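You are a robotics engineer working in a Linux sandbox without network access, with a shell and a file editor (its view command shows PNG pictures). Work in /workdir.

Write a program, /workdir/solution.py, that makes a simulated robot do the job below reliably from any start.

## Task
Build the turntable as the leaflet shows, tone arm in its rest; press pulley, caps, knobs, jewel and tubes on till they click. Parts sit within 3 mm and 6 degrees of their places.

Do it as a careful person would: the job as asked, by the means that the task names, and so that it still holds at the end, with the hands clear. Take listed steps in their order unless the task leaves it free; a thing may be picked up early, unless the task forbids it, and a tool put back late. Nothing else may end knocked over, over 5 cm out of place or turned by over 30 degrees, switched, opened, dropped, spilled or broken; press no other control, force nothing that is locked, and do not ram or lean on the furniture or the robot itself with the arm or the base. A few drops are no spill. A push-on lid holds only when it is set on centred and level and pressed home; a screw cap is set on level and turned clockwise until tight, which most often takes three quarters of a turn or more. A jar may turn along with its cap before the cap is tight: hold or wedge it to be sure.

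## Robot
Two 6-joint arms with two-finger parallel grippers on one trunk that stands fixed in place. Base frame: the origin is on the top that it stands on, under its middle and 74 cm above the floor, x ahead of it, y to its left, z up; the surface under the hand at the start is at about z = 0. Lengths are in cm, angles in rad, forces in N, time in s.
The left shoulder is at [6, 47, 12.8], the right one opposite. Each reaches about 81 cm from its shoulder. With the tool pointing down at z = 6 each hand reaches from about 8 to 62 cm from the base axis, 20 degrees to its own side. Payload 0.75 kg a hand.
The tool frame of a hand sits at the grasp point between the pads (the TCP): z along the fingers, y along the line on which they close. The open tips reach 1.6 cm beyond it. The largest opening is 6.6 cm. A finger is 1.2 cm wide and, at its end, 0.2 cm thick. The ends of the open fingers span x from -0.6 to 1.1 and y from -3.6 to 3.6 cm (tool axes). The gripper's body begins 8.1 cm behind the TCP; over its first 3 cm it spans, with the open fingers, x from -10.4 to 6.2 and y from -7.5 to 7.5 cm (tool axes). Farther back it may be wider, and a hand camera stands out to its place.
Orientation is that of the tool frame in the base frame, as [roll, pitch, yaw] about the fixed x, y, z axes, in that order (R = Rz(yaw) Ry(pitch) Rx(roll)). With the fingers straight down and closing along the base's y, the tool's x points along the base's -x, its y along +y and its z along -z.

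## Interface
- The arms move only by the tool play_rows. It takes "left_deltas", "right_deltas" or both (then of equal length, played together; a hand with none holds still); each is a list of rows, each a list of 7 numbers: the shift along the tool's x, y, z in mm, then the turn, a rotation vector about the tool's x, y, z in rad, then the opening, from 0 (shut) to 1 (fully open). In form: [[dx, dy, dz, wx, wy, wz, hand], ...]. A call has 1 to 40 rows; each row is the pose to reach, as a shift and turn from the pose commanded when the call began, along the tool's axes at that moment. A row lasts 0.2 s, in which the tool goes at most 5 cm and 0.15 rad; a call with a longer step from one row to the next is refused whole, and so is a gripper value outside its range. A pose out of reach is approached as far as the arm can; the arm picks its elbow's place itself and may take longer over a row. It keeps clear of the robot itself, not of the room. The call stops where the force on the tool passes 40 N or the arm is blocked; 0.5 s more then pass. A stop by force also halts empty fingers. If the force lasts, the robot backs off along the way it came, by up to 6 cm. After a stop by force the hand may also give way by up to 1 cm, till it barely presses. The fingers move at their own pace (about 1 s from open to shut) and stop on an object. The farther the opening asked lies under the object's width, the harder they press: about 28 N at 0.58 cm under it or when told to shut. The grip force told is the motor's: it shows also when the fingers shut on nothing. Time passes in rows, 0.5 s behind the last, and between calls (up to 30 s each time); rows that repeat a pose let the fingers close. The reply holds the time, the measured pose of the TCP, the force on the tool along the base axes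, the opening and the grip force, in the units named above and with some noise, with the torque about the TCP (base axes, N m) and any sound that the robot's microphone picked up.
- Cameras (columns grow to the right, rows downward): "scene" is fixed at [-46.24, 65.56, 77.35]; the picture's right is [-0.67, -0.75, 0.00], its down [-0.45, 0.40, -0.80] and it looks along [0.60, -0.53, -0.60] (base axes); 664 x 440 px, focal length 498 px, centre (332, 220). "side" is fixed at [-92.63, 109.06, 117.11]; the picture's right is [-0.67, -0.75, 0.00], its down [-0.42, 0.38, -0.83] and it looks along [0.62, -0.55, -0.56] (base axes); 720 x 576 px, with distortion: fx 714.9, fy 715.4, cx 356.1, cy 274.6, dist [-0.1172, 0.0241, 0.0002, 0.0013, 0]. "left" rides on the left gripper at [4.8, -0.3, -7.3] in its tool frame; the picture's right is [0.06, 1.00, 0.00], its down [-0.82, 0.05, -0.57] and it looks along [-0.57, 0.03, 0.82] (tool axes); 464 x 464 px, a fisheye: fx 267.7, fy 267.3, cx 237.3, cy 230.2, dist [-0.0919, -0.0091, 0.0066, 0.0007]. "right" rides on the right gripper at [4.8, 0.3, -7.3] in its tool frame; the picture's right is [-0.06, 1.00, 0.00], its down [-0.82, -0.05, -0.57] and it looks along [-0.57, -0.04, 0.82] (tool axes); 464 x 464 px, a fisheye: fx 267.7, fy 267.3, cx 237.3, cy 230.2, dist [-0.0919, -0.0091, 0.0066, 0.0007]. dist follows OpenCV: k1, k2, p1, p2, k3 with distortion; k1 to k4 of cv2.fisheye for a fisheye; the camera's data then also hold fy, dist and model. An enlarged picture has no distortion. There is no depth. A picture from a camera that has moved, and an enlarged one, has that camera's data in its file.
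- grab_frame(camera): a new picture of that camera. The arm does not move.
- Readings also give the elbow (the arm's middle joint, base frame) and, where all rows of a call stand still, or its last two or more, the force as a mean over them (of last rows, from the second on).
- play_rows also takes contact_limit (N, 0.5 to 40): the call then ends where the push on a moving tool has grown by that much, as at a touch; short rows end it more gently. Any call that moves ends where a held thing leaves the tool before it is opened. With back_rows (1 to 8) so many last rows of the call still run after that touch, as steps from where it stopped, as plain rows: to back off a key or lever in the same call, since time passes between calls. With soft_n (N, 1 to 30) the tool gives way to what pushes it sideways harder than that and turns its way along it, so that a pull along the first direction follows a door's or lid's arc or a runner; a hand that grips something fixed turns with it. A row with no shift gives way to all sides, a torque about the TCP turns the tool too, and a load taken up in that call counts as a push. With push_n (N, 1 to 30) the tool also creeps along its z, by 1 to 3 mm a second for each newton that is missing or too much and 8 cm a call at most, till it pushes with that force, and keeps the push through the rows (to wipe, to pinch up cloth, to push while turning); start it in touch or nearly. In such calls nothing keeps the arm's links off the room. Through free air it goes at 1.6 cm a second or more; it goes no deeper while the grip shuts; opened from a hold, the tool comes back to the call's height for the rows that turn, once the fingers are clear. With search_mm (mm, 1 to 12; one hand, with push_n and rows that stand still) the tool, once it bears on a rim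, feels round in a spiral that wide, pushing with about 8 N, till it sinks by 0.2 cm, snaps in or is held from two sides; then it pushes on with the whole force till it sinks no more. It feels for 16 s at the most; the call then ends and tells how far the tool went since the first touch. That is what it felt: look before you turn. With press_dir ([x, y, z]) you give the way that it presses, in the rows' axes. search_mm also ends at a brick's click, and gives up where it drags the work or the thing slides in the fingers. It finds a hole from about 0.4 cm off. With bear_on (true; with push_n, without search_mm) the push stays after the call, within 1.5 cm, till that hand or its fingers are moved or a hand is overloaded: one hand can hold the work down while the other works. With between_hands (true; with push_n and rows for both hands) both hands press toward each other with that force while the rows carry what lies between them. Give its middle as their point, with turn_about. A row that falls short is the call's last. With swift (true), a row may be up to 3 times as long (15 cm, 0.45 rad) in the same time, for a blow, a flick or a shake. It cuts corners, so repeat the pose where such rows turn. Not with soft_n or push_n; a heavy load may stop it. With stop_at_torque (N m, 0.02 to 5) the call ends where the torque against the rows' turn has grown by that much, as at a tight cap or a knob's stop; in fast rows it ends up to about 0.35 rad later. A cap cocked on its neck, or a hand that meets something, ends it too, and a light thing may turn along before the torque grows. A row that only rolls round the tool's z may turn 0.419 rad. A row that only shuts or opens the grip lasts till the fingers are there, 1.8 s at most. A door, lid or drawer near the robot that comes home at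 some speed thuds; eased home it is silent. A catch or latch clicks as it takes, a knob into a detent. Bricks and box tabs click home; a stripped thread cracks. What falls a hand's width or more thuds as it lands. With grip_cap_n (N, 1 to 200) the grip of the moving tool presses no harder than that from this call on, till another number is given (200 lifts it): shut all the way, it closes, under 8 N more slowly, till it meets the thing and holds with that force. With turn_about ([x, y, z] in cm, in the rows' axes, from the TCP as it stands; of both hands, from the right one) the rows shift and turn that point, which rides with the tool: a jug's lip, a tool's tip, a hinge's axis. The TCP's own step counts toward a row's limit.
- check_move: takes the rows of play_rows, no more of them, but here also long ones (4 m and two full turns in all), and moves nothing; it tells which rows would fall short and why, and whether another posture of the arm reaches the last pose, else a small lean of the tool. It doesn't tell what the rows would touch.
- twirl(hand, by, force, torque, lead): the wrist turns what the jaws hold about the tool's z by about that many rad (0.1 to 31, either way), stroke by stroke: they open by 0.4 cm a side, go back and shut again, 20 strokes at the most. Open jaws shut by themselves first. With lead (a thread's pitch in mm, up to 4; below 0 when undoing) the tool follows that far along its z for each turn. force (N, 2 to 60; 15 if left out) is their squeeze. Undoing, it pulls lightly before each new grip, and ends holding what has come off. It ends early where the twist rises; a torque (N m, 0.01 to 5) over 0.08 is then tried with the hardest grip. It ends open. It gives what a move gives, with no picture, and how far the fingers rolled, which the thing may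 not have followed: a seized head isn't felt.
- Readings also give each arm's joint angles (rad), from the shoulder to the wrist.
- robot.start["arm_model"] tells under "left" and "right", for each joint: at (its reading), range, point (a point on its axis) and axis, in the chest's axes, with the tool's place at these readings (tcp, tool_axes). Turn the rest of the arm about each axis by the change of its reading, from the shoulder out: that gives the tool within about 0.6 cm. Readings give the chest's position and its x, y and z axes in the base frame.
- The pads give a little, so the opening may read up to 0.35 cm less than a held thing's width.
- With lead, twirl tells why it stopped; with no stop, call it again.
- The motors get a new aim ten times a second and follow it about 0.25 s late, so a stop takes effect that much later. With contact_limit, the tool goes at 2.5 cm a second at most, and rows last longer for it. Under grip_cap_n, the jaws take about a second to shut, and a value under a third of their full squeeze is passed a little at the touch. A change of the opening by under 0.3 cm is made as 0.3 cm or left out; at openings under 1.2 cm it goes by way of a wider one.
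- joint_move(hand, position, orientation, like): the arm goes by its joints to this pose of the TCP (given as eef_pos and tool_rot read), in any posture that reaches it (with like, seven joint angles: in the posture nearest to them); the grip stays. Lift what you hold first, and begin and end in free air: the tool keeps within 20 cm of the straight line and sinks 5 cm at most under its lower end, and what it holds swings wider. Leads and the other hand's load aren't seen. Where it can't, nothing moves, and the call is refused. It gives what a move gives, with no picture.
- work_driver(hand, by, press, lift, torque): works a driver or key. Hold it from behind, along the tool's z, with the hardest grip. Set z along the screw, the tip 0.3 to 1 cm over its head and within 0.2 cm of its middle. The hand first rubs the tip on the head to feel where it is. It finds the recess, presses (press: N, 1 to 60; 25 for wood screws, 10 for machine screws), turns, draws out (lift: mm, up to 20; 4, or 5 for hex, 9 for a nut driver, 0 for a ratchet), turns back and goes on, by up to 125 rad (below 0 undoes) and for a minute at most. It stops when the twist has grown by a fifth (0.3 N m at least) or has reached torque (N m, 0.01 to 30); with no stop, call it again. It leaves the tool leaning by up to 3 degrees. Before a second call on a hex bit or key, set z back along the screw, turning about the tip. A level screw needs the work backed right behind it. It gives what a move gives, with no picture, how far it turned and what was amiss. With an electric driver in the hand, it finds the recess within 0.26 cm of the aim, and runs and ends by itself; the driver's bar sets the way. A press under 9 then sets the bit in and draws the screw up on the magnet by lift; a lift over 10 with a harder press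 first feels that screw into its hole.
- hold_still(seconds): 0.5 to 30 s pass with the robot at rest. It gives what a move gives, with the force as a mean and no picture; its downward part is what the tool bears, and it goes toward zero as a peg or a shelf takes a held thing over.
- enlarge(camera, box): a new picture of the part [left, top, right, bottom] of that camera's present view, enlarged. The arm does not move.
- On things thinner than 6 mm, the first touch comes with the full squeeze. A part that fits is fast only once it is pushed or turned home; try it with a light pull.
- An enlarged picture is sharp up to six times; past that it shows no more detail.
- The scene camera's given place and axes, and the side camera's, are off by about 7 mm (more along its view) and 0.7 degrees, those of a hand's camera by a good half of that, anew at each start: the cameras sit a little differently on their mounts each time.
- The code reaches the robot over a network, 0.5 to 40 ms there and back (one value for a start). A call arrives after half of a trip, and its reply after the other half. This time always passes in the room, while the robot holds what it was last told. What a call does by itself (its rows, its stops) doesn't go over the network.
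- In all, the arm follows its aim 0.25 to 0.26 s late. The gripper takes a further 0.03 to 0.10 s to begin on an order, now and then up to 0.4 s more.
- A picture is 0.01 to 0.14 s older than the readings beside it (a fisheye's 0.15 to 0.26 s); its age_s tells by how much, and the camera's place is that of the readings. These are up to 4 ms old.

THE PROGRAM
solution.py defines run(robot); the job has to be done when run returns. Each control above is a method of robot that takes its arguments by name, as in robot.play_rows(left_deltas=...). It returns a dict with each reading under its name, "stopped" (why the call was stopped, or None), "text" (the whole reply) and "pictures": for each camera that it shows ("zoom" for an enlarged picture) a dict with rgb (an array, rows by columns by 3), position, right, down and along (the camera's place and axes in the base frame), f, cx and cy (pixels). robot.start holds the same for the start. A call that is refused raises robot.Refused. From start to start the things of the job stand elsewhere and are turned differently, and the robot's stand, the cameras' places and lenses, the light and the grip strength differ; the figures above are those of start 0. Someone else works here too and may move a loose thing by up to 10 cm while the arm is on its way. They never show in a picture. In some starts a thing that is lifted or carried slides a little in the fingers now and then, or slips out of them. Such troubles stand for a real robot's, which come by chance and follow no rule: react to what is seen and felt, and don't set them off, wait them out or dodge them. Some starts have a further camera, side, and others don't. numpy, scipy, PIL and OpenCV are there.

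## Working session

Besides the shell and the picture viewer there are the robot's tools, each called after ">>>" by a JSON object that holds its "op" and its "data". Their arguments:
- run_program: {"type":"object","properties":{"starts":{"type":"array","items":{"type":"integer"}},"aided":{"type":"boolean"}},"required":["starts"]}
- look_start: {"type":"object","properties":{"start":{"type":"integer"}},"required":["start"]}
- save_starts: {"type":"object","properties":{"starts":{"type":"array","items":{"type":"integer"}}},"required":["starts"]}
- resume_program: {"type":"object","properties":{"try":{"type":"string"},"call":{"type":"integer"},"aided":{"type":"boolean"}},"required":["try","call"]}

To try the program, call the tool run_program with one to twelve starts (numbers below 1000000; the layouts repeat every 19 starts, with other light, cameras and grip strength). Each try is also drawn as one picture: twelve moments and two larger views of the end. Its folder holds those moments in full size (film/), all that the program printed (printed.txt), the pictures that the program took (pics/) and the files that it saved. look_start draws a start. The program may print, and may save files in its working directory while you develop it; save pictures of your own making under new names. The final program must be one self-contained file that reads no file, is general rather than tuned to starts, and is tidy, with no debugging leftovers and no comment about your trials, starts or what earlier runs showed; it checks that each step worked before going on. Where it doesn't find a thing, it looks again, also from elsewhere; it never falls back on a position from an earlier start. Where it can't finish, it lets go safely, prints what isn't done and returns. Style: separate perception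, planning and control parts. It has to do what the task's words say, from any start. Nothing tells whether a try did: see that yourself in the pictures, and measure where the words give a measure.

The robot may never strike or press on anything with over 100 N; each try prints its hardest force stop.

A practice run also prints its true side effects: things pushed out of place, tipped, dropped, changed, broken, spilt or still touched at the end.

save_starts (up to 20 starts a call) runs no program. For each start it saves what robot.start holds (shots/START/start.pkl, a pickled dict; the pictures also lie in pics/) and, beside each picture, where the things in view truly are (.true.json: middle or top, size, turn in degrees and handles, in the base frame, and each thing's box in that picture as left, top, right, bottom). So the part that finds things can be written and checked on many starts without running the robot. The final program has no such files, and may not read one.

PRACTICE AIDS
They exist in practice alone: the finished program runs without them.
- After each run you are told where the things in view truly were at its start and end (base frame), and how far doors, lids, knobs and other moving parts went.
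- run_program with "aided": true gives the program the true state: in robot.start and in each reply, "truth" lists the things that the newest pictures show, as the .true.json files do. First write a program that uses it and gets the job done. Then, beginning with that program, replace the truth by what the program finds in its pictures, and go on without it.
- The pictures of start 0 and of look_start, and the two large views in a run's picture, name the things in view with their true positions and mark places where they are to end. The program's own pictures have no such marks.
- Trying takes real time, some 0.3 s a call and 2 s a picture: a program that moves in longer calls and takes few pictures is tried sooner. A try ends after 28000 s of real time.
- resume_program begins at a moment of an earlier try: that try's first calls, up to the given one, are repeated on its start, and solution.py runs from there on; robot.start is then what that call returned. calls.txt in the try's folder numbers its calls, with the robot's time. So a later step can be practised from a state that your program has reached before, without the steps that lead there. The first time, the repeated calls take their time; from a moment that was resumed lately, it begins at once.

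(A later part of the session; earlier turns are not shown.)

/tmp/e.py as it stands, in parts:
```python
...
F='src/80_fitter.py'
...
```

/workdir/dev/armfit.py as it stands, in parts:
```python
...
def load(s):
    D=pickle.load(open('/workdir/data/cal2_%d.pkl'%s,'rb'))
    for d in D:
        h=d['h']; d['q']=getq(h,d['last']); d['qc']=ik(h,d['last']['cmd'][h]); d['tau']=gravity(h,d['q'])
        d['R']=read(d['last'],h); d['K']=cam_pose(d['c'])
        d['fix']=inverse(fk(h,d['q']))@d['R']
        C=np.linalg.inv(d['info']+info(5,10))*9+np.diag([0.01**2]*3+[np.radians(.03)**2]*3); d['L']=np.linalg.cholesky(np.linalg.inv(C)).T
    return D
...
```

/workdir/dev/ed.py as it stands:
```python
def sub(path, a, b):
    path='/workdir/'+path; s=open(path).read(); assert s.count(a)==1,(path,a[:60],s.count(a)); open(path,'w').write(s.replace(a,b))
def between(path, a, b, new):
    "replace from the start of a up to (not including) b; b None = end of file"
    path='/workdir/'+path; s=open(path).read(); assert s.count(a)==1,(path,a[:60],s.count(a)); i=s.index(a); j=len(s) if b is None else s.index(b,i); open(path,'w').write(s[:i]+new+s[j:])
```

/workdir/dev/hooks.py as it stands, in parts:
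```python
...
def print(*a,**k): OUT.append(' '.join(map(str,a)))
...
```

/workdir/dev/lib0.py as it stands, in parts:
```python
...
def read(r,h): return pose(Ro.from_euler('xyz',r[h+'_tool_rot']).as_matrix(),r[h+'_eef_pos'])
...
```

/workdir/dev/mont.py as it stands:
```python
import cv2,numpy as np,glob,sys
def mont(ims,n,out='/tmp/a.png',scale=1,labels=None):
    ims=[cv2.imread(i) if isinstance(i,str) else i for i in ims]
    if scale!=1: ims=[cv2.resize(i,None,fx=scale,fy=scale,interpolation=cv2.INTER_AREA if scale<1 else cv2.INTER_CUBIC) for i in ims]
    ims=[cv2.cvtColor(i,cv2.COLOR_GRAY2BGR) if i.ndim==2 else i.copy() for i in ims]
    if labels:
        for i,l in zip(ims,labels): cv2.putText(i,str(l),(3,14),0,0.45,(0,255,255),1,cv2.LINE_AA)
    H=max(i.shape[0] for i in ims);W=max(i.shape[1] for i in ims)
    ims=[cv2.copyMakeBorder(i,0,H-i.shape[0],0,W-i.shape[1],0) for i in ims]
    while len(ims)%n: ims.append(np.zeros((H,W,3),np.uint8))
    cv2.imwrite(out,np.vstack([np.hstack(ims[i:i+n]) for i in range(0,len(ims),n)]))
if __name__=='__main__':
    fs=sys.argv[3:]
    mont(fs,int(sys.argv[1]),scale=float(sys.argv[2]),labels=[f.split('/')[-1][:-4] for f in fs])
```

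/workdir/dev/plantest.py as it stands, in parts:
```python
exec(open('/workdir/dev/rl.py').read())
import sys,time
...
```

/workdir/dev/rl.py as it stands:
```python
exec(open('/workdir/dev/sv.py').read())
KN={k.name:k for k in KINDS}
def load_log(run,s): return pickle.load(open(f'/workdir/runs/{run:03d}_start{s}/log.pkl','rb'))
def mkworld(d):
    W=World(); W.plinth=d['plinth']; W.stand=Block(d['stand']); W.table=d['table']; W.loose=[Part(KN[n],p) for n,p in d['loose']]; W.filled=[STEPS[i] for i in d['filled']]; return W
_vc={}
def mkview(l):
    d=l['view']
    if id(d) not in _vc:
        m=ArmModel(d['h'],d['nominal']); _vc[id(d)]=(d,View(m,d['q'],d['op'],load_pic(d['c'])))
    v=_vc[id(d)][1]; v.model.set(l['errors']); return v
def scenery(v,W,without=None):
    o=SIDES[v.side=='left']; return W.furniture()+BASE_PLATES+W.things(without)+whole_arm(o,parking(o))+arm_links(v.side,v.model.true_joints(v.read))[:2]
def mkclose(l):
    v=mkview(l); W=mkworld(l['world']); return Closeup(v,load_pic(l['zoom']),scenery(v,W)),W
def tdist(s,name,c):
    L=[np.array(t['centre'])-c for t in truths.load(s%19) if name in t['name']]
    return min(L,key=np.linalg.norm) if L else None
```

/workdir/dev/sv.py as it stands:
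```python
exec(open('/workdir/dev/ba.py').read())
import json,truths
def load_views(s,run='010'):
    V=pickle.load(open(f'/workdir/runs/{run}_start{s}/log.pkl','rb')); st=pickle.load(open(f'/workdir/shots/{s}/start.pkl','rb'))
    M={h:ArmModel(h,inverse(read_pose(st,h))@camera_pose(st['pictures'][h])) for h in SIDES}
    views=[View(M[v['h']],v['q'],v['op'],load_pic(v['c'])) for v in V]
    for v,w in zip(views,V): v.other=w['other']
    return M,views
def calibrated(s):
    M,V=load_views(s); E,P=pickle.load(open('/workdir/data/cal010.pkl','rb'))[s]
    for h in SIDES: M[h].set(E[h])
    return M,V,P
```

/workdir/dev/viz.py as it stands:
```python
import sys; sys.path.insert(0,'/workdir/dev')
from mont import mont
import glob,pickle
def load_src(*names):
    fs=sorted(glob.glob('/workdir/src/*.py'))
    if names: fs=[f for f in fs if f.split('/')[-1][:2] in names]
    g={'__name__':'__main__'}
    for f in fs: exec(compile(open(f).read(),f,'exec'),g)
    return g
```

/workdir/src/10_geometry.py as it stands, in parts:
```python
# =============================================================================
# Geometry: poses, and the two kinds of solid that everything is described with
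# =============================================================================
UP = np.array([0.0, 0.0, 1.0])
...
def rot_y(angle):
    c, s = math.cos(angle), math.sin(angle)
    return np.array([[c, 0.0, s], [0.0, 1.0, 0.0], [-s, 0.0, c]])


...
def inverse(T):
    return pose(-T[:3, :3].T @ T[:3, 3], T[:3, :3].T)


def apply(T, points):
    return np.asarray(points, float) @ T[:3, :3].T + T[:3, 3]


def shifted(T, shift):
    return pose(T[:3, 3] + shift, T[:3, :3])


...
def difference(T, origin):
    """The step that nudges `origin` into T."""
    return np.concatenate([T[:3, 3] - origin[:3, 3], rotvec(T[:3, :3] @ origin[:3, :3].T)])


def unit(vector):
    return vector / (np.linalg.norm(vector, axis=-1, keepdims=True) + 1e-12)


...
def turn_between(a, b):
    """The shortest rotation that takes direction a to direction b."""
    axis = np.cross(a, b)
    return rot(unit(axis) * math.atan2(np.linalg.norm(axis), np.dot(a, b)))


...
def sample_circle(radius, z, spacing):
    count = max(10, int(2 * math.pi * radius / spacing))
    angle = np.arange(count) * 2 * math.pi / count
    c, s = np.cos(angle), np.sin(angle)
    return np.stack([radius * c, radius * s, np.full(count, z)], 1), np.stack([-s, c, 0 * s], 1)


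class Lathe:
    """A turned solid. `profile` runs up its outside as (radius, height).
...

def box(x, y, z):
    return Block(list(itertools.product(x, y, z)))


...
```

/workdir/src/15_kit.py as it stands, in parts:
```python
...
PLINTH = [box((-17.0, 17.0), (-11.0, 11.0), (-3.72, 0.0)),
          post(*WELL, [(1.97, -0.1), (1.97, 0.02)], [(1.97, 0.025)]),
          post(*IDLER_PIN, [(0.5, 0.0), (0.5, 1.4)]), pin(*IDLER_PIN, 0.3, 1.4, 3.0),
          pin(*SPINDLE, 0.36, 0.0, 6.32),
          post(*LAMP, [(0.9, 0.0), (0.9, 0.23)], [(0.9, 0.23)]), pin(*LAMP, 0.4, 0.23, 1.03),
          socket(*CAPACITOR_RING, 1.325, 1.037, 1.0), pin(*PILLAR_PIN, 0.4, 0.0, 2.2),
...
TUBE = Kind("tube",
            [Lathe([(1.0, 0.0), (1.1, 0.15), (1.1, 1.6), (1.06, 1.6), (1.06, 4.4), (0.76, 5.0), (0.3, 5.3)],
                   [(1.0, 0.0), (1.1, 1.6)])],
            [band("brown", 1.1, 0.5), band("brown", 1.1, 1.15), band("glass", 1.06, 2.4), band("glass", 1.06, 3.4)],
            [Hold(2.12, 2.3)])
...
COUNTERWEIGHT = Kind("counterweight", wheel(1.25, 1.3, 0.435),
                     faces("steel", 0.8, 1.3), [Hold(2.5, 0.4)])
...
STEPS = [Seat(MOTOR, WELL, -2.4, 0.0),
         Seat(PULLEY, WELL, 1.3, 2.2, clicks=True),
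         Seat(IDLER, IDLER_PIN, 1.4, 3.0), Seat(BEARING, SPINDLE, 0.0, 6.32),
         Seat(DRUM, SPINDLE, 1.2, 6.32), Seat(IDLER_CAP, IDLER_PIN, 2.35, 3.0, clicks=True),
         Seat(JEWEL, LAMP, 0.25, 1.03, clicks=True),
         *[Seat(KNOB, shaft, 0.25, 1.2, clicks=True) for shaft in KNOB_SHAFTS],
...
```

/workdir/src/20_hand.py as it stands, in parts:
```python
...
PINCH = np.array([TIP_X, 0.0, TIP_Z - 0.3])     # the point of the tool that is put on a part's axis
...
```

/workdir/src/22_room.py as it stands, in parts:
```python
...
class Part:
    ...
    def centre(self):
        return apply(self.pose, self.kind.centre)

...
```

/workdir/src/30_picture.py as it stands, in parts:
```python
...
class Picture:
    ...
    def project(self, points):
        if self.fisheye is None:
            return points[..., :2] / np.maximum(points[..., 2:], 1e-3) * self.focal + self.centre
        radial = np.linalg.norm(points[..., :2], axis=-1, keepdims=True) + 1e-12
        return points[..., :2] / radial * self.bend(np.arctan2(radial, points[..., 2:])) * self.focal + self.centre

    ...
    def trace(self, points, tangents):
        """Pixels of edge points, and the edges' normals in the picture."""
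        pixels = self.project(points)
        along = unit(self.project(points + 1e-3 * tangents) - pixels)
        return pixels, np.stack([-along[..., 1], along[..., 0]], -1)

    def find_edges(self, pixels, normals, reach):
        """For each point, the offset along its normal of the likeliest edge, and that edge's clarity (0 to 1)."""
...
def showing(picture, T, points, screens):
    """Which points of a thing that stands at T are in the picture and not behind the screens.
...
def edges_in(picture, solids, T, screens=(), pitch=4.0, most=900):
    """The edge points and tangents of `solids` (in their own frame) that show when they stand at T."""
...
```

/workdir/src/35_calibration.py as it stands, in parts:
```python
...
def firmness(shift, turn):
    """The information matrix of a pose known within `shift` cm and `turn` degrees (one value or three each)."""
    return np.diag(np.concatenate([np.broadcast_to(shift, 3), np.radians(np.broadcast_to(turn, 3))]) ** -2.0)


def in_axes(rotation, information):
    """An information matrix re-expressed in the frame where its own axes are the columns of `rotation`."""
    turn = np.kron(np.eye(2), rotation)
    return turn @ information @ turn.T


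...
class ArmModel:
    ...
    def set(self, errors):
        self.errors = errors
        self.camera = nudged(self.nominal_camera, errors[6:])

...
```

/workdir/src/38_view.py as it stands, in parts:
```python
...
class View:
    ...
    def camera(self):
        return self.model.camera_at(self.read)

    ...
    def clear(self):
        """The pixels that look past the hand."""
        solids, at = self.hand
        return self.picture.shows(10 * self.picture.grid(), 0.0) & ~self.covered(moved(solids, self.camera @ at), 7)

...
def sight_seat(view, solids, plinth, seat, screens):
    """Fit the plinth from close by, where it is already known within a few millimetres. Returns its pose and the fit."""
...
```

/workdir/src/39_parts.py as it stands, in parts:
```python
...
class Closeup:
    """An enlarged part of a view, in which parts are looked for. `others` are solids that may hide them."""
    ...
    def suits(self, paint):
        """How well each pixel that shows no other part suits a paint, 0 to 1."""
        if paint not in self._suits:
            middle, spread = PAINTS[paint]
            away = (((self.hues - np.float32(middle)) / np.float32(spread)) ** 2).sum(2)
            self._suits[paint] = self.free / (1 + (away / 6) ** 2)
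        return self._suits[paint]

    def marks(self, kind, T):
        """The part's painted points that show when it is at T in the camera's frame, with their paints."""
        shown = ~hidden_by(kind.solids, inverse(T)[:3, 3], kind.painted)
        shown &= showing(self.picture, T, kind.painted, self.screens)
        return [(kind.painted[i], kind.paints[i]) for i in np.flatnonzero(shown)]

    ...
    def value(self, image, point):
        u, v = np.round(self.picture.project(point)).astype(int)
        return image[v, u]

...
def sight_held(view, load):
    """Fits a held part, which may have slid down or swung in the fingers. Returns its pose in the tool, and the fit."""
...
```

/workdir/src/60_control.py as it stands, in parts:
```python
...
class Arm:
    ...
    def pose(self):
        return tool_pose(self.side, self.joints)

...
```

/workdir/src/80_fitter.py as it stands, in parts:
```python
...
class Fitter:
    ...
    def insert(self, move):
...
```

View /tmp/a.png

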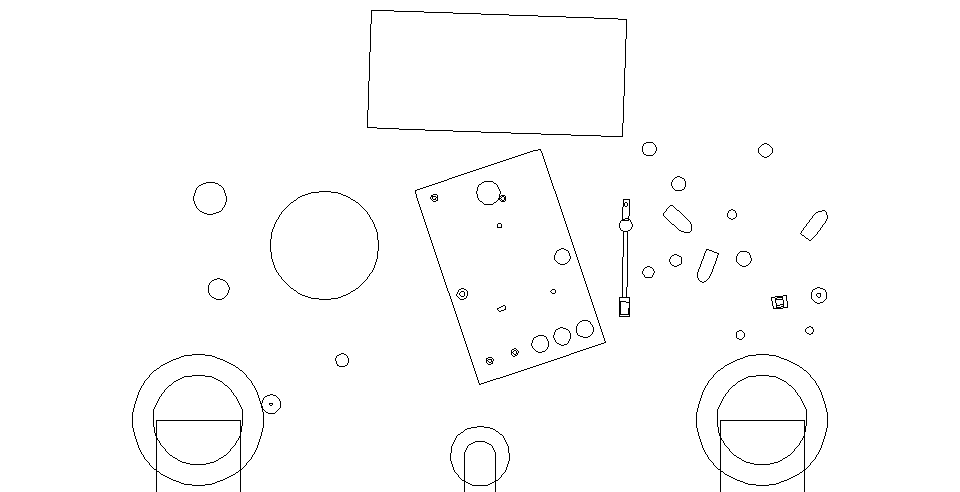

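```bash
cd /workdir && cat dev/ed.py && python3 - <<'E'
import sys; sys.path.insert(0,'dev')
from ed import *
sub('src/10_geometry.py','''def box(x, y, z):''','''class Ball:
    slim = True

    def __init__(self, centre, radius):
        self.centre, self.extent = np.array(centre, float), radius

    def moved(self, T):
        return Ball(apply(T, self.centre), self.extent)

    def edges(self, eye, spacing):
        forward = self.extent ** 2 / np.linalg.norm(eye - self.centre)
        points, tangents = sample_circle(math.sqrt(self.extent ** 2 - forward ** 2), forward, spacing)
        facing = turn_between(UP, unit(eye - self.centre))
        return self.centre + points @ facing.T, tangents @ facing.T

    def hides(self, eye, points, skin=0.012):
        rays = unit(eye - points)
        return self.distance(points + rays * ((self.centre - points) * rays).sum(1, keepdims=True).clip(0)) < -skin

    def distance(self, points):
        return np.linalg.norm(points - self.centre, axis=-1) - self.extent

    def surface(self, spacing):
        angles = np.linspace(0, math.pi, int(math.pi * self.extent / spacing) + 2)
        circles = [sample_circle(self.extent * math.sin(a), self.extent * math.cos(a), spacing)[0] for a in angles]
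        return self.centre + np.concatenate(circles)


def box(x, y, z):''')
sub('src/10_geometry.py','the two kinds of solid','the three kinds of solid')
sub('src/15_kit.py','''            [Lathe([(1.0, 0.0), (1.1, 0.15), (1.1, 1.6), (1.06, 1.6), (1.06, 4.4), (0.76, 5.0), (0.3, 5.3)],
                   [(1.0, 0.0), (1.1, 1.6)])],''','''            [Lathe([(1.0, 0.0), (1.1, 0.15), (1.1, 1.6), (1.06, 1.6), (1.06, 4.26)], [(1.0, 0.0), (1.1, 1.6)]),
             Ball((0.0, 0.0, 4.26), 1.06)],''')
E
head -12 dev/ba.py; cat > /tmp/t.py <<'E'
exec(open('/workdir/dev/rl.py').read())
def ov(v,kind,T,s=6,h=42):
    im=cv2.resize(v.picture.rgb[...,::-1].astype(np.uint8),None,fx=s,fy=s,interpolation=cv2.INTER_CUBIC)
    for u in v.picture.project(apply(T,edges_in(v.picture,kind.solids,T,[v.hand],pitch=2,most=3000)[0])):
        x,y=np.round((u+.5)*s-.5).astype(int); im[y:y+2,x:x+2]=(255,0,255)
    x,y=v.picture.project(apply(T,kind.centre)).astype(int); y-=12
    return im[(y-66)*s:(y+66)*s,(x-52)*s:(x+52)*s]
ims=[]
for r,s,st in ((17,10,12),(17,12,12),(17,2,13),(17,2,11),(17,10,11),(17,12,11),(17,3,11),(17,3,12),(17,3,13),(17,7,11),(17,7,12),(17,7,13)):
    l=[l for l in load_log(r,s) if l['what']=='look' and l['step']==st and l['phase']=='insert'][0]
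    v=mkview(l); load=Part(TUBE,l['load'][1]); held,f=sight_held(v,load); d=difference(held,load.pose); print(round(f.support,2),f.count,d[:3].round(2),np.degrees(d[3:]).round())
    ims+=[ov(v,TUBE,inverse(v.model.camera)@held)]
mont(ims,6,scale=.5)
E
python3 /tmp/t.py
```

```text
def sub(path, a, b):
    path='/workdir/'+path; s=open(path).read(); assert s.count(a)==1,(path,a[:60],s.count(a)); open(path,'w').write(s.replace(a,b))
def between(path, a, b, new):
    "replace from the start of a up to (not including) b; b None = end of file"
    path='/workdir/'+path; s=open(path).read(); assert s.count(a)==1,(path,a[:60],s.count(a)); i=s.index(a); j=len(s) if b is None else s.index(b,i); open(path,'w').write(s[:i]+new+s[j:])
exec(open('/workdir/dev/viz.py').read()); globals().update(load_src()); exec(open('/workdir/dev/model0.py').read())
import lib0
np.set_printoptions(precision=3,suppress=True,linewidth=200)
def bundle(make,p,views,poses,priors,free=None,reaches=(6,4,3,2,2),psig=0.1,verbose=True):
    """views: dict(pic,key,arg,screens,pre). model in camera = pre@poses[key]"""
    p=dict(p); p0=dict(p); free=list(p) if free is None else free; keys=list(poses); n=len(free); N=n+6*len(keys); poses=dict(poses); start=dict(poses)
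    for reach in reaches:
        H=np.zeros((N,N)); g=np.zeros(N); rows=[]; cache={}
        def models(arg):
            if arg not in cache: cache[arg]=[make(p,arg)]+[make({**p,k:p[k]+1e-5},arg) for k in free]
            return cache[arg]
        for v in views:
0.55 125 [-0.01 -0.03  0.06] [0. 1. 0.]
0.45 113 [-0.32 -0.05  0.24] [-0.  0. -0.]
0.59 95 [ 0.05 -0.01 -0.03] [-0.  0. -0.]
0.37 103 [-0.12 -0.02  0.  ] [0. 1. 0.]
0.49 113 [ 0.01 -0.01  0.12] [ 0.  1. -0.]
0.52 113 [ 0.01 -0.02  0.04] [-0.  0.  0.]
0.28 117 [-0.    0.02  0.02] [ 0.  0. -0.]
0.45 119 [ 0.07 -0.04  0.06] [-0.  0.  0.]
0.36 116 [ 0.03 -0.05  0.05] [-0.  0. -0.]
0.54 112 [ 0.03 -0.02  0.06] [ 0.  1. -0.]
0.66 136 [-0.01 -0.    0.06] [0. 0. 0.]
0.66 139 [-0.13 -0.   -0.01] [0. 1. 0.]
```

View /tmp/a.png

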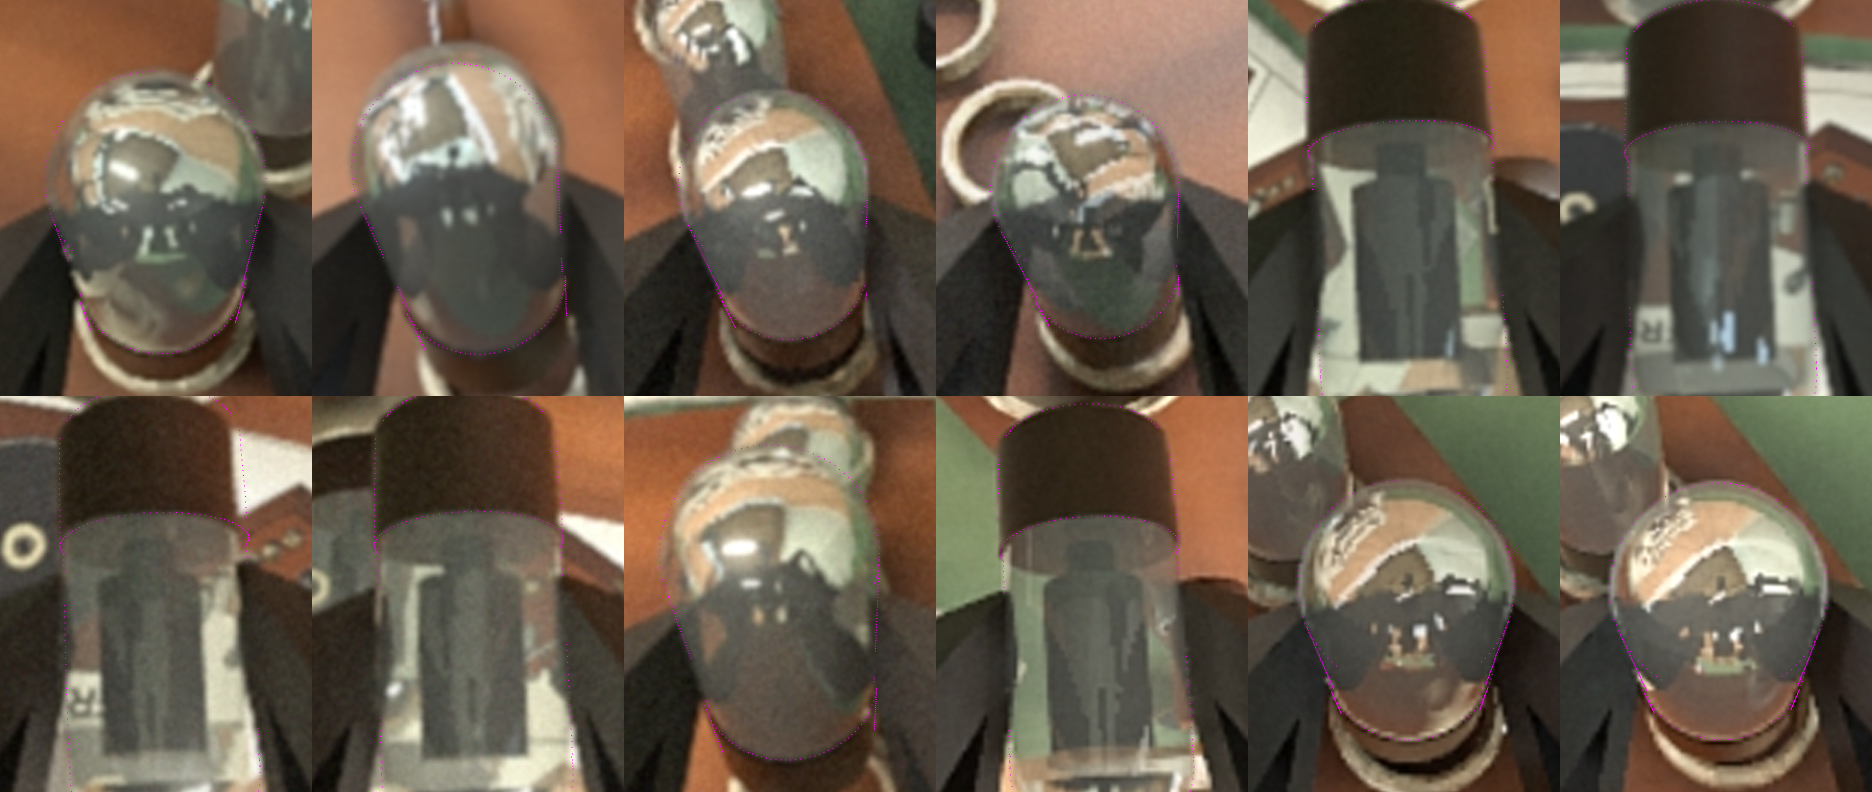

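```bash
cd /workdir && cat > /tmp/t.py <<'E'
exec(open('/workdir/dev/rl.py').read())
import glob,re
of=fit_edges; F=[]
def fit_edges(*a,**k): f=of(*a,**k); F.append(f); return f
n=0
for d in sorted(glob.glob('runs/01[57]_start*'))[int(sys.argv[1])::2]:
    r,s=map(int,re.findall(r'\d+',d))
    for l in load_log(r,s):
        if l['what']=='look' and l['load'] and l['phase'] in('insert','put_down'):
            v=mkview(l); load=Part(KN[l['load'][0]],l['load'][1]); F.clear(); held,f=sight_held(v,load); e=difference(held,load.pose); n+=1
            if f is not F[0] or np.linalg.norm(e[:3])>0.2 or f.support<0.3: print(r,s,l['step'],load.kind.name,l['n'],'first',round(F[0].support,2),F[0].count,'best',round(f.support,2),f.count,e[:3].round(2),np.degrees(e[3:]).round(),flush=True)
print(n)
E
(python3 /tmp/t.py 0 > /tmp/o0 & python3 /tmp/t.py 1 > /tmp/o1; wait; cat /tmp/o0 /tmp/o1)
```

```text
Traceback (most recent call last):
  File "/tmp/t.py", line 11, in <module>
    if f is not F[0] or np.linalg.norm(e[:3])>0.2 or f.support<0.3: print(r,s,l['step'],load.kind.name,l['n'],'first',round(F[0].support,2),F[0].count,'best',round(f.support,2),f.count,e[:3].round(2),np.degrees(e[3:]).round(),flush=True)
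                ~^^^
IndexError: list index out of range
Traceback (most recent call last):
  File "/tmp/t.py", line 11, in <module>
    if f is not F[0] or np.linalg.norm(e[:3])>0.2 or f.support<0.3: print(r,s,l['step'],load.kind.name,l['n'],'first',round(F[0].support,2),F[0].count,'best',round(f.support,2),f.count,e[:3].round(2),np.degrees(e[3:]).round(),flush=True)
                ~^^^
IndexError: list index out of range
```

```bash
cd /workdir && grep -n -A8 "def load_src" dev/viz.py; sed -i 's/^def fit_edges(\*a,\*\*k): f=of(\*a,\*\*k); F.append(f); return f/def fe(*a,**k): f=of(*a,**k); F.append(f); return f\nsight_held.__globals__["fit_edges"]=fe/' /tmp/t.py; export OMP_NUM_THREADS=1 OPENBLAS_NUM_THREADS=1; (python3 /tmp/t.py 0 > /tmp/o0 & python3 /tmp/t.py 1 > /tmp/o1; wait; cat /tmp/o0 /tmp/o1)
```

```text
4:def load_src(*names):
5-    fs=sorted(glob.glob('/workdir/src/*.py'))
6-    if names: fs=[f for f in fs if f.split('/')[-1][:2] in names]
7-    g={'__name__':'__main__'}
8-    for f in fs: exec(compile(open(f).read(),f,'exec'),g)
9-    return g
15 0 0 spindle cap 108 first 0.42 87 best 0.49 80 [-0.17 -0.    0.3 ] [-0.  0. -0.]
15 0 4 drive drum 244 first 0.27 298 best 0.46 236 [-0.42  0.02 -0.06] [  0. -12.   0.]
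15 0 6 lamp jewel 302 first 0.34 69 best 0.45 61 [-0.13 -0.01  0.3 ] [ 0. -0. -0.]
15 3 0 motor 104 first 0.59 284 best 0.59 284 [-0.04 -0.03 -0.24] [ 0.  0. -0.]
15 3 1 motor pulley 200 first 0.15 64 best 0.15 64 [ 0.13 -0.    0.02] [-0. -1. -0.]
15 3 12 tube 955 first 0.49 149 best 0.58 141 [-0.12 -0.04  0.27] [0. 1. 0.]
15 3 14 platter 994 first 0.63 455 best 0.63 455 [-0.01 -0.01  0.24] [-0. -0. -0.]
15 3 18 tone arm 1335 first 0.46 547 best 0.46 547 [ 0.11 -0.01 -0.21] [-0. -1. -1.]
17 10 6 lamp jewel 208 first 0.42 78 best 0.54 72 [-0.22 -0.01  0.31] [-0. -0.  0.]
17 10 7 knob 223 first 0.33 159 best 0.51 150 [-0.09 -0.02  0.34] [ 0.  1. -0.]
17 12 12 tube 405 first 0.37 113 best 0.45 113 [-0.32 -0.05  0.24] [-0.  0. -0.]
17 3 11 tube 386 first 0.28 117 best 0.28 117 [-0.    0.02  0.02] [ 0.  0. -0.]
17 7 14 platter 425 first 0.74 421 best 0.74 421 [-0.19  0.01 -0.11] [-0. -1.  0.]
166
15 4 14 platter 1048 first 0.6 401 best 0.6 401 [-0.36  0.03 -0.16] [-0. -2. -0.]
15 6 17 arm pillar 584 first 0.48 226 best 0.48 226 [-0.18 -0.02 -0.11] [ 0.  0. -0.]
17 2 0 motor 86 first 0.53 233 best 0.53 233 [-0.15 -0.11  0.15] [-1.  1.  0.]
17 2 3 thrust bearing 148 first 0.48 118 best 0.48 118 [-0.2  -0.12  0.07] [-0.  1.  0.]
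137
```

```bash
cd /workdir && cat > /tmp/t.py <<'E'
exec(open('/workdir/dev/rl.py').read())
of=fit_edges; F=[]
def fe(*a,**k): f=of(*a,**k); F.append(f); return f
sight_held.__globals__["fit_edges"]=fe
def ov(v,kind,T,c,s=6):
    im=cv2.resize(v.picture.rgb[...,::-1].astype(np.uint8),None,fx=s,fy=s,interpolation=cv2.INTER_CUBIC)
    for u in v.picture.project(apply(T,edges_in(v.picture,kind.solids,T,[v.hand],pitch=3,most=3000)[0])):
        x,y=np.round((u+.5)*s-.5).astype(int); im[y:y+2,x:x+2]=(255,0,255)
    x,y=v.picture.project(apply(c,kind.centre)).astype(int); h=int(max(42,kind.extent*28))
    return cv2.resize(im[(y-h)*s:(y+h)*s,(x-h)*s:(x+h)*s],(460,460),interpolation=cv2.INTER_AREA)
ims=[]
for r,s,n in ((15,0,108),(15,0,244),(15,0,302),(15,3,955),(17,10,208),(17,10,223)):
    l=[l for l in load_log(r,s) if l['what']=='look' and l['n']==n][0]
    v=mkview(l); load=Part(KN[l['load'][0]],l['load'][1]); F.clear(); held,f=sight_held(v,load); print(v.opening)
    c=inverse(v.model.camera)@load.pose
    ims+=[ov(v,load.kind,c,c),ov(v,load.kind,f.pose,c)]
mont(ims,4,scale=1)
E
python3 /tmp/t.py
```

```text
1.78
5.28
1.47
1.94
1.46
2.16
```

View /tmp/a.png

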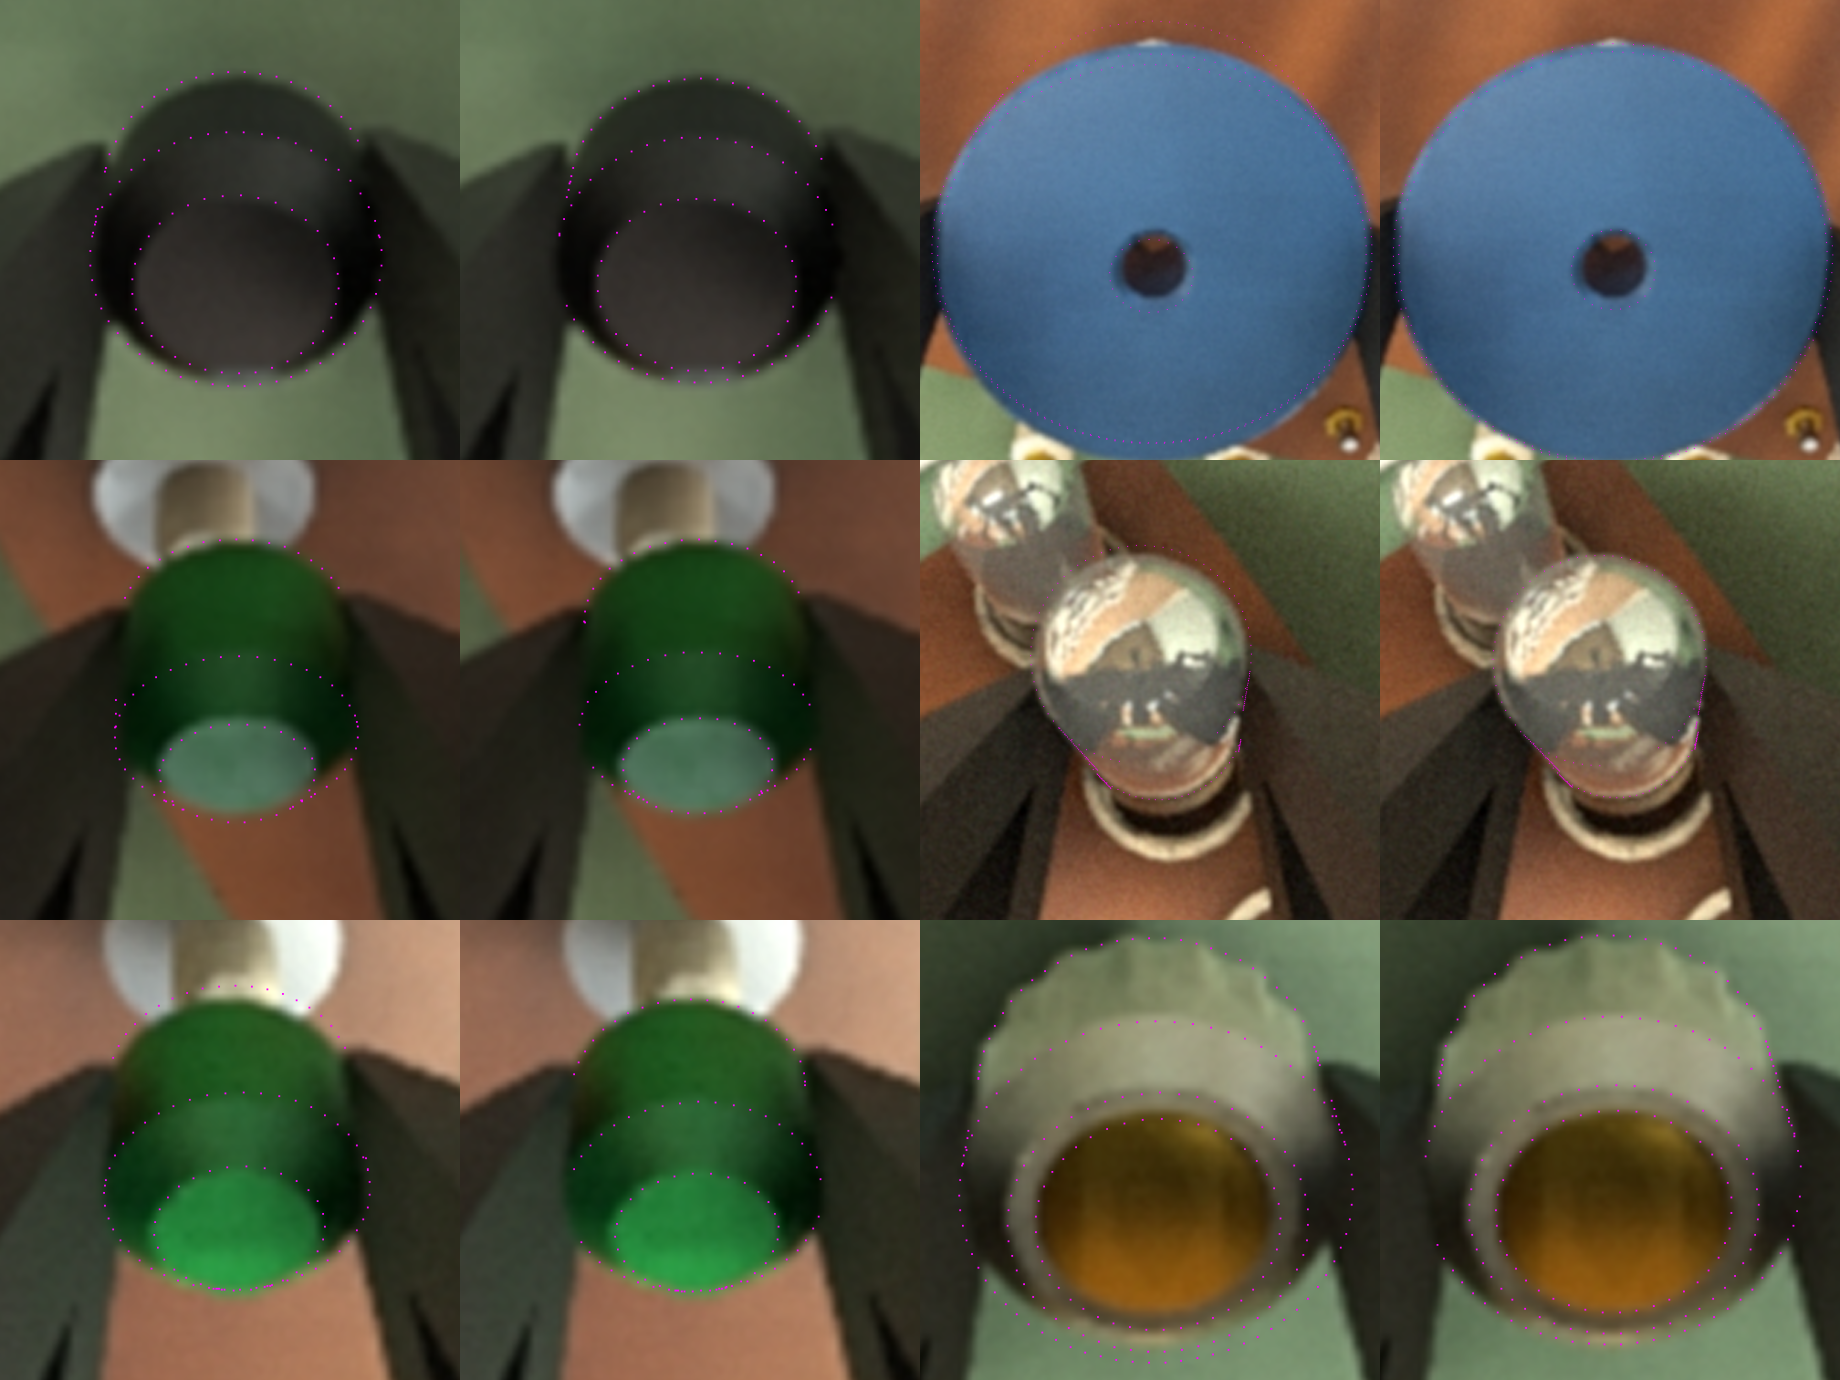

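```bash
cd /workdir && cat > /tmp/t.py <<'E'
exec(open('/workdir/dev/rl.py').read())
import glob,re
R=[]
for d in sorted(glob.glob('runs/01[57]_start*'))[int(sys.argv[1])::2]:
    r,s=map(int,re.findall(r'\d+',d)); seen=set()
    for l in load_log(r,s):
        if l['what']=='move': first=True
        if l['what']=='look' and l['load'] and l['phase'] in('insert','put_down') and first:
            first=False
            v=mkview(l); load=Part(KN[l['load'][0]],l['load'][1]); tc=inverse(v.model.camera); T=tc@load.pose; los=unit(apply(T,load.kind.centre)); out=[]
            for dl in (-0.3,-0.15,0,0.15,0.3,0.45):
                prior=in_axes(turn_between(UP,los),firmness((0.2,0.2,0.003),(1.,1.,1.)))
                f=fit_edges([v.picture],load.kind.solids,shifted(T,los*dl),prior,[v.hand],(6,4,3,2,2)); out.append(f.support)
            R.append((r,s,v.side,load.kind.name,out,v.opening))
pickle.dump(R,open(f'/tmp/R{sys.argv[1]}','wb'))
E
export OMP_NUM_THREADS=1 OPENBLAS_NUM_THREADS=1; (python3 /tmp/t.py 0 & python3 /tmp/t.py 1 ; wait); python3 - <<'E'
import pickle,numpy as np,collections
np.set_printoptions(precision=2,suppress=True,linewidth=200)
R=pickle.load(open('/tmp/R0','rb'))+pickle.load(open('/tmp/R1','rb')); X=np.array([-0.3,-0.15,0,0.15,0.3,0.45])
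def peak(o):
    o=np.array(o); k=np.clip(o.argmax(),1,4); a,b,c=o[k-1:k+2]; return X[k]+0.15*np.clip(0.5*(a-c)/min(a-2*b+c,-1e-6),-1,1)
for key in (lambda r:r[3],lambda r:r[:3]):
    D=collections.defaultdict(list)
    for r in R: D[key(r)].append(r)
    for k,v in D.items(): p=np.array([peak(r[4]) for r in v]); print(str(k).ljust(20),len(v),np.mean([r[4] for r in v],0),'peak',np.median(p).round(2),p.std().round(2),'op',np.median([r[5] for r in v]))
E
```

```text
spindle cap          16 [0.35 0.43 0.47 0.43 0.36 0.3 ] peak -0.01 0.11 op 1.7850000000000001
motor                14 [0.45 0.54 0.49 0.43 0.37 0.31] peak -0.13 0.12 op 3.08
motor pulley         23 [0.45 0.5  0.5  0.45 0.37 0.33] peak -0.12 0.11 op 1.39
idler wheel          14 [0.36 0.5  0.56 0.46 0.34 0.28] peak -0.01 0.04 op 3.3200000000000003
thrust bearing       14 [0.34 0.44 0.51 0.49 0.41 0.35] peak 0.03 0.1 op 2.07
drive drum           14 [0.31 0.46 0.55 0.37 0.28 0.23] peak -0.03 0.08 op 5.285
idler cap            23 [0.4  0.46 0.48 0.45 0.39 0.33] peak -0.02 0.14 op 1.3
lamp jewel           13 [0.32 0.38 0.44 0.46 0.44 0.39] peak 0.16 0.14 op 1.49
knob                 46 [0.39 0.49 0.54 0.48 0.39 0.33] peak 0.0 0.09 op 2.18
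capacitor            17 [0.45 0.56 0.58 0.49 0.39 0.33] peak -0.04 0.11 op 1.86
tube                 45 [0.36 0.42 0.47 0.46 0.43 0.38] peak 0.07 0.15 op 1.96
platter              10 [0.33 0.45 0.55 0.54 0.4  0.3 ] peak 0.02 0.14 op 3.6900000000000004
arm rest             12 [0.31 0.36 0.39 0.39 0.34 0.3 ] peak 0.06 0.1 op 1.09
arm pillar           12 [0.34 0.46 0.51 0.45 0.38 0.33] peak -0.03 0.07 op 2.455
tone arm             14 [0.44 0.47 0.47 0.46 0.41 0.37] peak 0.01 0.15 op 2.09
counterweight        10 [0.39 0.47 0.52 0.49 0.39 0.32] peak 0.03 0.1 op 2.375
(15, 0, 'right')     19 [0.32 0.39 0.46 0.48 0.44 0.38] peak 0.12 0.11 op 1.96
(15, 0, 'left')      13 [0.34 0.41 0.46 0.46 0.39 0.33] peak 0.05 0.13 op 2.2
(15, 3, 'left')      11 [0.43 0.49 0.49 0.42 0.35 0.31] peak -0.09 0.15 op 2.21
(15, 3, 'right')     15 [0.33 0.39 0.44 0.43 0.38 0.33] peak 0.05 0.11 op 1.79
(15, 7, 'left')      9 [0.4  0.51 0.51 0.44 0.36 0.31] peak -0.07 0.15 op 2.16
(15, 7, 'right')     14 [0.39 0.49 0.55 0.51 0.43 0.35] peak 0.03 0.07 op 1.96
(17, 10, 'left')     8 [0.37 0.47 0.49 0.41 0.32 0.28] peak -0.05 0.07 op 2.13
(17, 10, 'right')    8 [0.31 0.37 0.44 0.46 0.43 0.38] peak 0.13 0.15 op 1.94
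(17, 12, 'left')     9 [0.42 0.47 0.46 0.39 0.32 0.28] peak -0.06 0.12 op 2.08
(17, 12, 'right')    7 [0.33 0.43 0.5  0.45 0.37 0.33] peak 0.01 0.14 op 1.94
(17, 3, 'left')      12 [0.41 0.5  0.5  0.43 0.35 0.3 ] peak -0.1 0.14 op 2.145
(17, 3, 'right')     13 [0.33 0.41 0.45 0.41 0.35 0.32] peak 0.02 0.15 op 1.94
(17, 7, 'left')      13 [0.41 0.51 0.54 0.47 0.38 0.32] peak -0.01 0.11 op 2.07
(17, 7, 'right')     13 [0.39 0.48 0.55 0.52 0.43 0.36] peak 0.05 0.08 op 1.96
(15, 1, 'left')      5 [0.37 0.52 0.6  0.48 0.36 0.3 ] peak -0.02 0.04 op 3.34
(15, 1, 'right')     15 [0.43 0.5  0.51 0.45 0.38 0.33] peak -0.04 0.11 op 1.94
(15, 4, 'left')      9 [0.42 0.51 0.53 0.46 0.34 0.28] peak -0.04 0.09 op 2.2
(15, 4, 'right')     15 [0.43 0.5  0.53 0.48 0.4  0.36] peak -0.0 0.09 op 1.97
(15, 6, 'right')     16 [0.37 0.44 0.48 0.47 0.42 0.36] peak 0.05 0.1 op 1.95
(15, 6, 'left')      6 [0.4  0.49 0.55 0.46 0.35 0.28] peak -0.01 0.08 op 3.1849999999999996
(15, 8, 'left')      6 [0.35 0.49 0.58 0.47 0.34 0.28] peak -0.01 0.07 op 3.165
(15, 8, 'right')     15 [0.4  0.49 0.52 0.46 0.37 0.34] peak -0.04 0.09 op 1.96
(17, 11, 'right')    13 [0.36 0.43 0.49 0.5  0.43 0.36] peak 0.11 0.09 op 1.95
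(17, 11, 'left')     11 [0.41 0.52 0.52 0.44 0.36 0.31] peak -0.07 0.1 op 2.1
(17, 2, 'left')      4 [0.28 0.38 0.48 0.5  0.46 0.4 ] peak 0.19 0.13 op 3.21
(17, 2, 'right')     12 [0.41 0.48 0.5  0.47 0.42 0.37] peak 0.02 0.12 op 1.955
(17, 9, 'left')      4 [0.38 0.52 0.56 0.42 0.34 0.29] peak -0.04 0.02 op 3.2350000000000003
(17, 9, 'right')     2 [0.42 0.44 0.4  0.35 0.27 0.23] peak -0.19 0.04 op 1.35
```

```bash
cd /workdir && python3 - <<'E'
import sys; sys.path.insert(0,'dev')
from ed import *
between('src/39_parts.py','''    best = None
    for slide, swing in''','''def sight_fitted''','''    options = []
    for slide, swing in itertools.product((0.0, 0.35, 0.7), (0.0, 0.2, -0.2)):
        start = to_camera @ pose(PINCH + slide * down, rot_y(swing)) @ pose(-PINCH) @ load.pose
        fit = fit_edges([view.picture], load.kind.solids, start, prior, [view.hand], (8, 6, 4, 3, 2, 2))
        unlikely = 0.06 * bool(slide or swing) + 0.8 * np.linalg.norm((fit.pose - start)[:3, 3])
        options.append((fit.support - unlikely, fit))
    best = max(options, key=lambda option: option[0])[1]
    return view.model.camera @ best.pose, best


''')
E
cat > /tmp/t.py <<'E'
exec(open('/workdir/dev/rl.py').read())
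import glob,re
def test(view,picture,world,seat):
    back = inverse(view.camera)
    others = PLINTH + [solid for other in world.filled if other is not seat for solid in other.solids]
    plinth = sight_seat(view, others, world.plinth, seat, [view.hand])[0]
    home, screens = plinth @ seat.pose, view.screens(moved(others, plinth))
    prior = in_axes(back[:3, :3], firmness((0.04, 0.04, 0.5), (2.0, 2.0, 3.0)))
    fit = fit_edges([picture], seat.kind.solids, back @ home, prior, screens, (12, 8, 6, 4, 3, 2))
    T=back@plinth; near=[s for s in others if s.slim and np.linalg.norm(s.centre[:2]-seat.place)<4]
    pts,tan=edges_in(picture,near,T,screens,pitch=2.0)
    cov=~showing(picture,T,pts,[(seat.kind.solids,fit.pose)])
    bare=0
    if cov.sum()>3:
        px,nm=picture.trace(apply(T,pts[cov]),tan[cov]@T[:3,:3].T); off,cl=picture.find_edges(px,nm,2); bare=float(np.mean(cl*np.exp(-(off/1.2)**2)))
    cu=Closeup(view,picture,moved(others,plinth)); marks=cu.marks(seat.kind,fit.pose)
    col=np.mean([cu.value(cu.suits(p),apply(fit.pose,x)) for x,p in marks] or [np.nan])
    st=difference(view.camera@fit.pose,home)
    return fit.support,fit.count,bare,cov.sum(),col,st[2],np.degrees(np.linalg.norm(st[3:]))
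R=[]
for d in sorted(glob.glob('runs/01[57]_start*'))[int(sys.argv[1])::2]:
    r,s=map(int,re.findall(r'\d+',d))
    for l in load_log(r,s):
        if l['what']=='look' and not l['load'] and l['phase']=='insert':
            v=mkview(l); W=mkworld(l['world']); seat=STEPS[l['step']]
            R.append((r,s,l['step'],True,*test(v,v.picture,W,seat)))
            nxt=STEPS[l['step']+1:l['step']+3]
            for o in nxt:
                if np.linalg.norm(np.subtract(o.place,seat.place))<10 and o.kind not in (COUNTERWEIGHT,) or o is nxt[0] and o.kind is COUNTERWEIGHT:
                    R.append((r,s,STEPS.index(o),False,*test(v,v.picture,W,o)))
pickle.dump(R,open(f'/tmp/R{sys.argv[1]}','wb'))
E
export OMP_NUM_THREADS=1 OPENBLAS_NUM_THREADS=1; (python3 /tmp/t.py 0 & python3 /tmp/t.py 1 ; wait); cat > /tmp/u.py <<'E'
import pickle,numpy as np,collections
np.set_printoptions(precision=2,suppress=True,linewidth=220)
R=pickle.load(open('/tmp/R0','rb'))+pickle.load(open('/tmp/R1','rb'))
names='motor pulley idler bearing drum icap jewel knob knob knob capac tube tube tube platter scap rest pillar tone cw'.split()
for n in dict.fromkeys(names):
  for pos in (True,False):
    v=np.array([r[4:] for r in R if names[r[2]]==n and r[3]==pos and r[5]>15],float)
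    if len(v): f=lambda a:(np.sort(a)[:4] if pos else np.sort(a)[::-1][:4]); print(n.ljust(7),'+' if pos else '-',len(v),'sup',f(v[:,0]),'sup-bare',f(v[:,0]-v[:,2]),'col',f(v[:,4][~np.isnan(v[:,4])]))
for r in R:
    if r[3] and (r[4]-r[6]<0.15 or r[:3] in((17,10,12),(17,12,12),(17,2,13))): print(r[:3],np.array(r[4:]))
E
python3 /tmp/u.py
```

```text
motor   + 7 sup [0.51 0.54 0.55 0.57] sup-bare [0.38 0.51 0.54 0.55] col [0.91 0.93 0.94 0.94]
pulley  + 7 sup [0.51 0.55 0.55 0.58] sup-bare [0.47 0.48 0.48 0.54] col [0. 0. 0. 0.]
pulley  - 7 sup [0.1  0.09 0.09 0.08] sup-bare [-0.07 -0.18 -0.21 -0.24] col [0. 0. 0. 0.]
idler   + 7 sup [0.53 0.57 0.58 0.59] sup-bare [0.45 0.47 0.51 0.52] col [0.52 0.83 0.85 0.85]
idler   - 14 sup [0.07 0.06 0.05 0.05] sup-bare [-0.18 -0.23 -0.25 -0.27] col [0.02 0.02 0.01 0.01]
bearing + 7 sup [0.64 0.65 0.65 0.67] sup-bare [0.28 0.56 0.56 0.58] col [0.39 0.83 0.86 0.87]
bearing - 9 sup [0.08 0.07 0.07 0.07] sup-bare [-0.2  -0.22 -0.25 -0.25] col [0. 0. 0. 0.]
drum    + 7 sup [0.57 0.59 0.59 0.62] sup-bare [0.56 0.58 0.58 0.6 ] col [0.71 0.71 0.73 0.76]
drum    - 14 sup [0.08 0.04 0.04 0.03] sup-bare [-0.14 -0.22 -0.34 -0.36] col [0.01 0.01 0.01 0.01]
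icap    + 7 sup [0.56 0.56 0.59 0.61] sup-bare [0.41 0.43 0.48 0.5 ] col [0. 0. 0. 0.]
icap    - 14 sup [0.18 0.18 0.18 0.16] sup-bare [-0.31 -0.35 -0.38 -0.39] col [0. 0. 0. 0.]
jewel   + 6 sup [0.53 0.53 0.56 0.58] sup-bare [0.51 0.51 0.52 0.55] col [0.15 0.16 0.35 0.35]
knob    + 18 sup [0.54 0.55 0.56 0.57] sup-bare [0.48 0.53 0.53 0.53] col [0.54 0.56 0.59 0.59]
knob    - 6 sup [0.03 0.03 0.03 0.03] sup-bare [-0.48 -0.51 -0.51 -0.54] col [0.27 0.26 0.24 0.2 ]
capac   + 6 sup [0.55 0.61 0.62 0.64] sup-bare [0.5  0.6  0.61 0.61] col [0.18 0.2  0.24 0.28]
tube    + 16 sup [0.27 0.27 0.28 0.3 ] sup-bare [0.05 0.11 0.16 0.18] col [0. 0. 0. 0.]
tube    - 14 sup [0.74 0.39 0.33 0.14] sup-bare [-0.12 -0.37 -0.51 -0.52] col [0.3  0.06 0.04 0.03]
platter + 3 sup [0.63 0.65 0.73] sup-bare [0.54 0.55 0.6 ] col [0.76 0.81 0.81]
scap    + 3 sup [0.57 0.62 0.63] sup-bare [0.57 0.62 0.63] col [0. 0. 0.]
scap    - 3 sup [0.1  0.08 0.07] sup-bare [-0.2  -0.23 -0.32] col [0.01 0.   0.  ]
rest    + 3 sup [0.34 0.37 0.45] sup-bare [0.18 0.27 0.27] col [0.52 0.54 0.6 ]
pillar  + 3 sup [0.56 0.57 0.63] sup-bare [0.49 0.49 0.57] col [0.05 0.51 0.52]
pillar  - 3 sup [0.05 0.04 0.03] sup-bare [-0.34 -0.41 -0.45] col [0.02 0.01 0.  ]
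tone    + 3 sup [0.49 0.56 0.61] sup-bare [0.37 0.38 0.49] col [0.42 0.5  0.74]
tone    - 6 sup [0.1  0.09 0.08 0.06] sup-bare [ 0.06  0.05  0.03 -0.5 ] col [0.06 0.06 0.06 0.03]
cw      + 3 sup [0.4  0.54 0.56] sup-bare [0.34 0.5  0.51] col [0.2  0.34 0.55]
cw      - 3 sup [0.05 0.04 0.03] sup-bare [-0.4  -0.5  -0.57] col [0.4  0.02 0.  ]
(17, 10, 12) [ 0.41 41.    0.23 88.    0.    0.03  1.47]
(17, 12, 12) [ 0.42 88.    0.26 72.    0.   -0.15  1.2 ]
(17, 11, 12) [ 0.28 76.    0.17 60.    0.   -0.14  0.42]
(17, 2, 13) [ 0.47 36.    0.42 69.    0.   -0.11  2.02]
```

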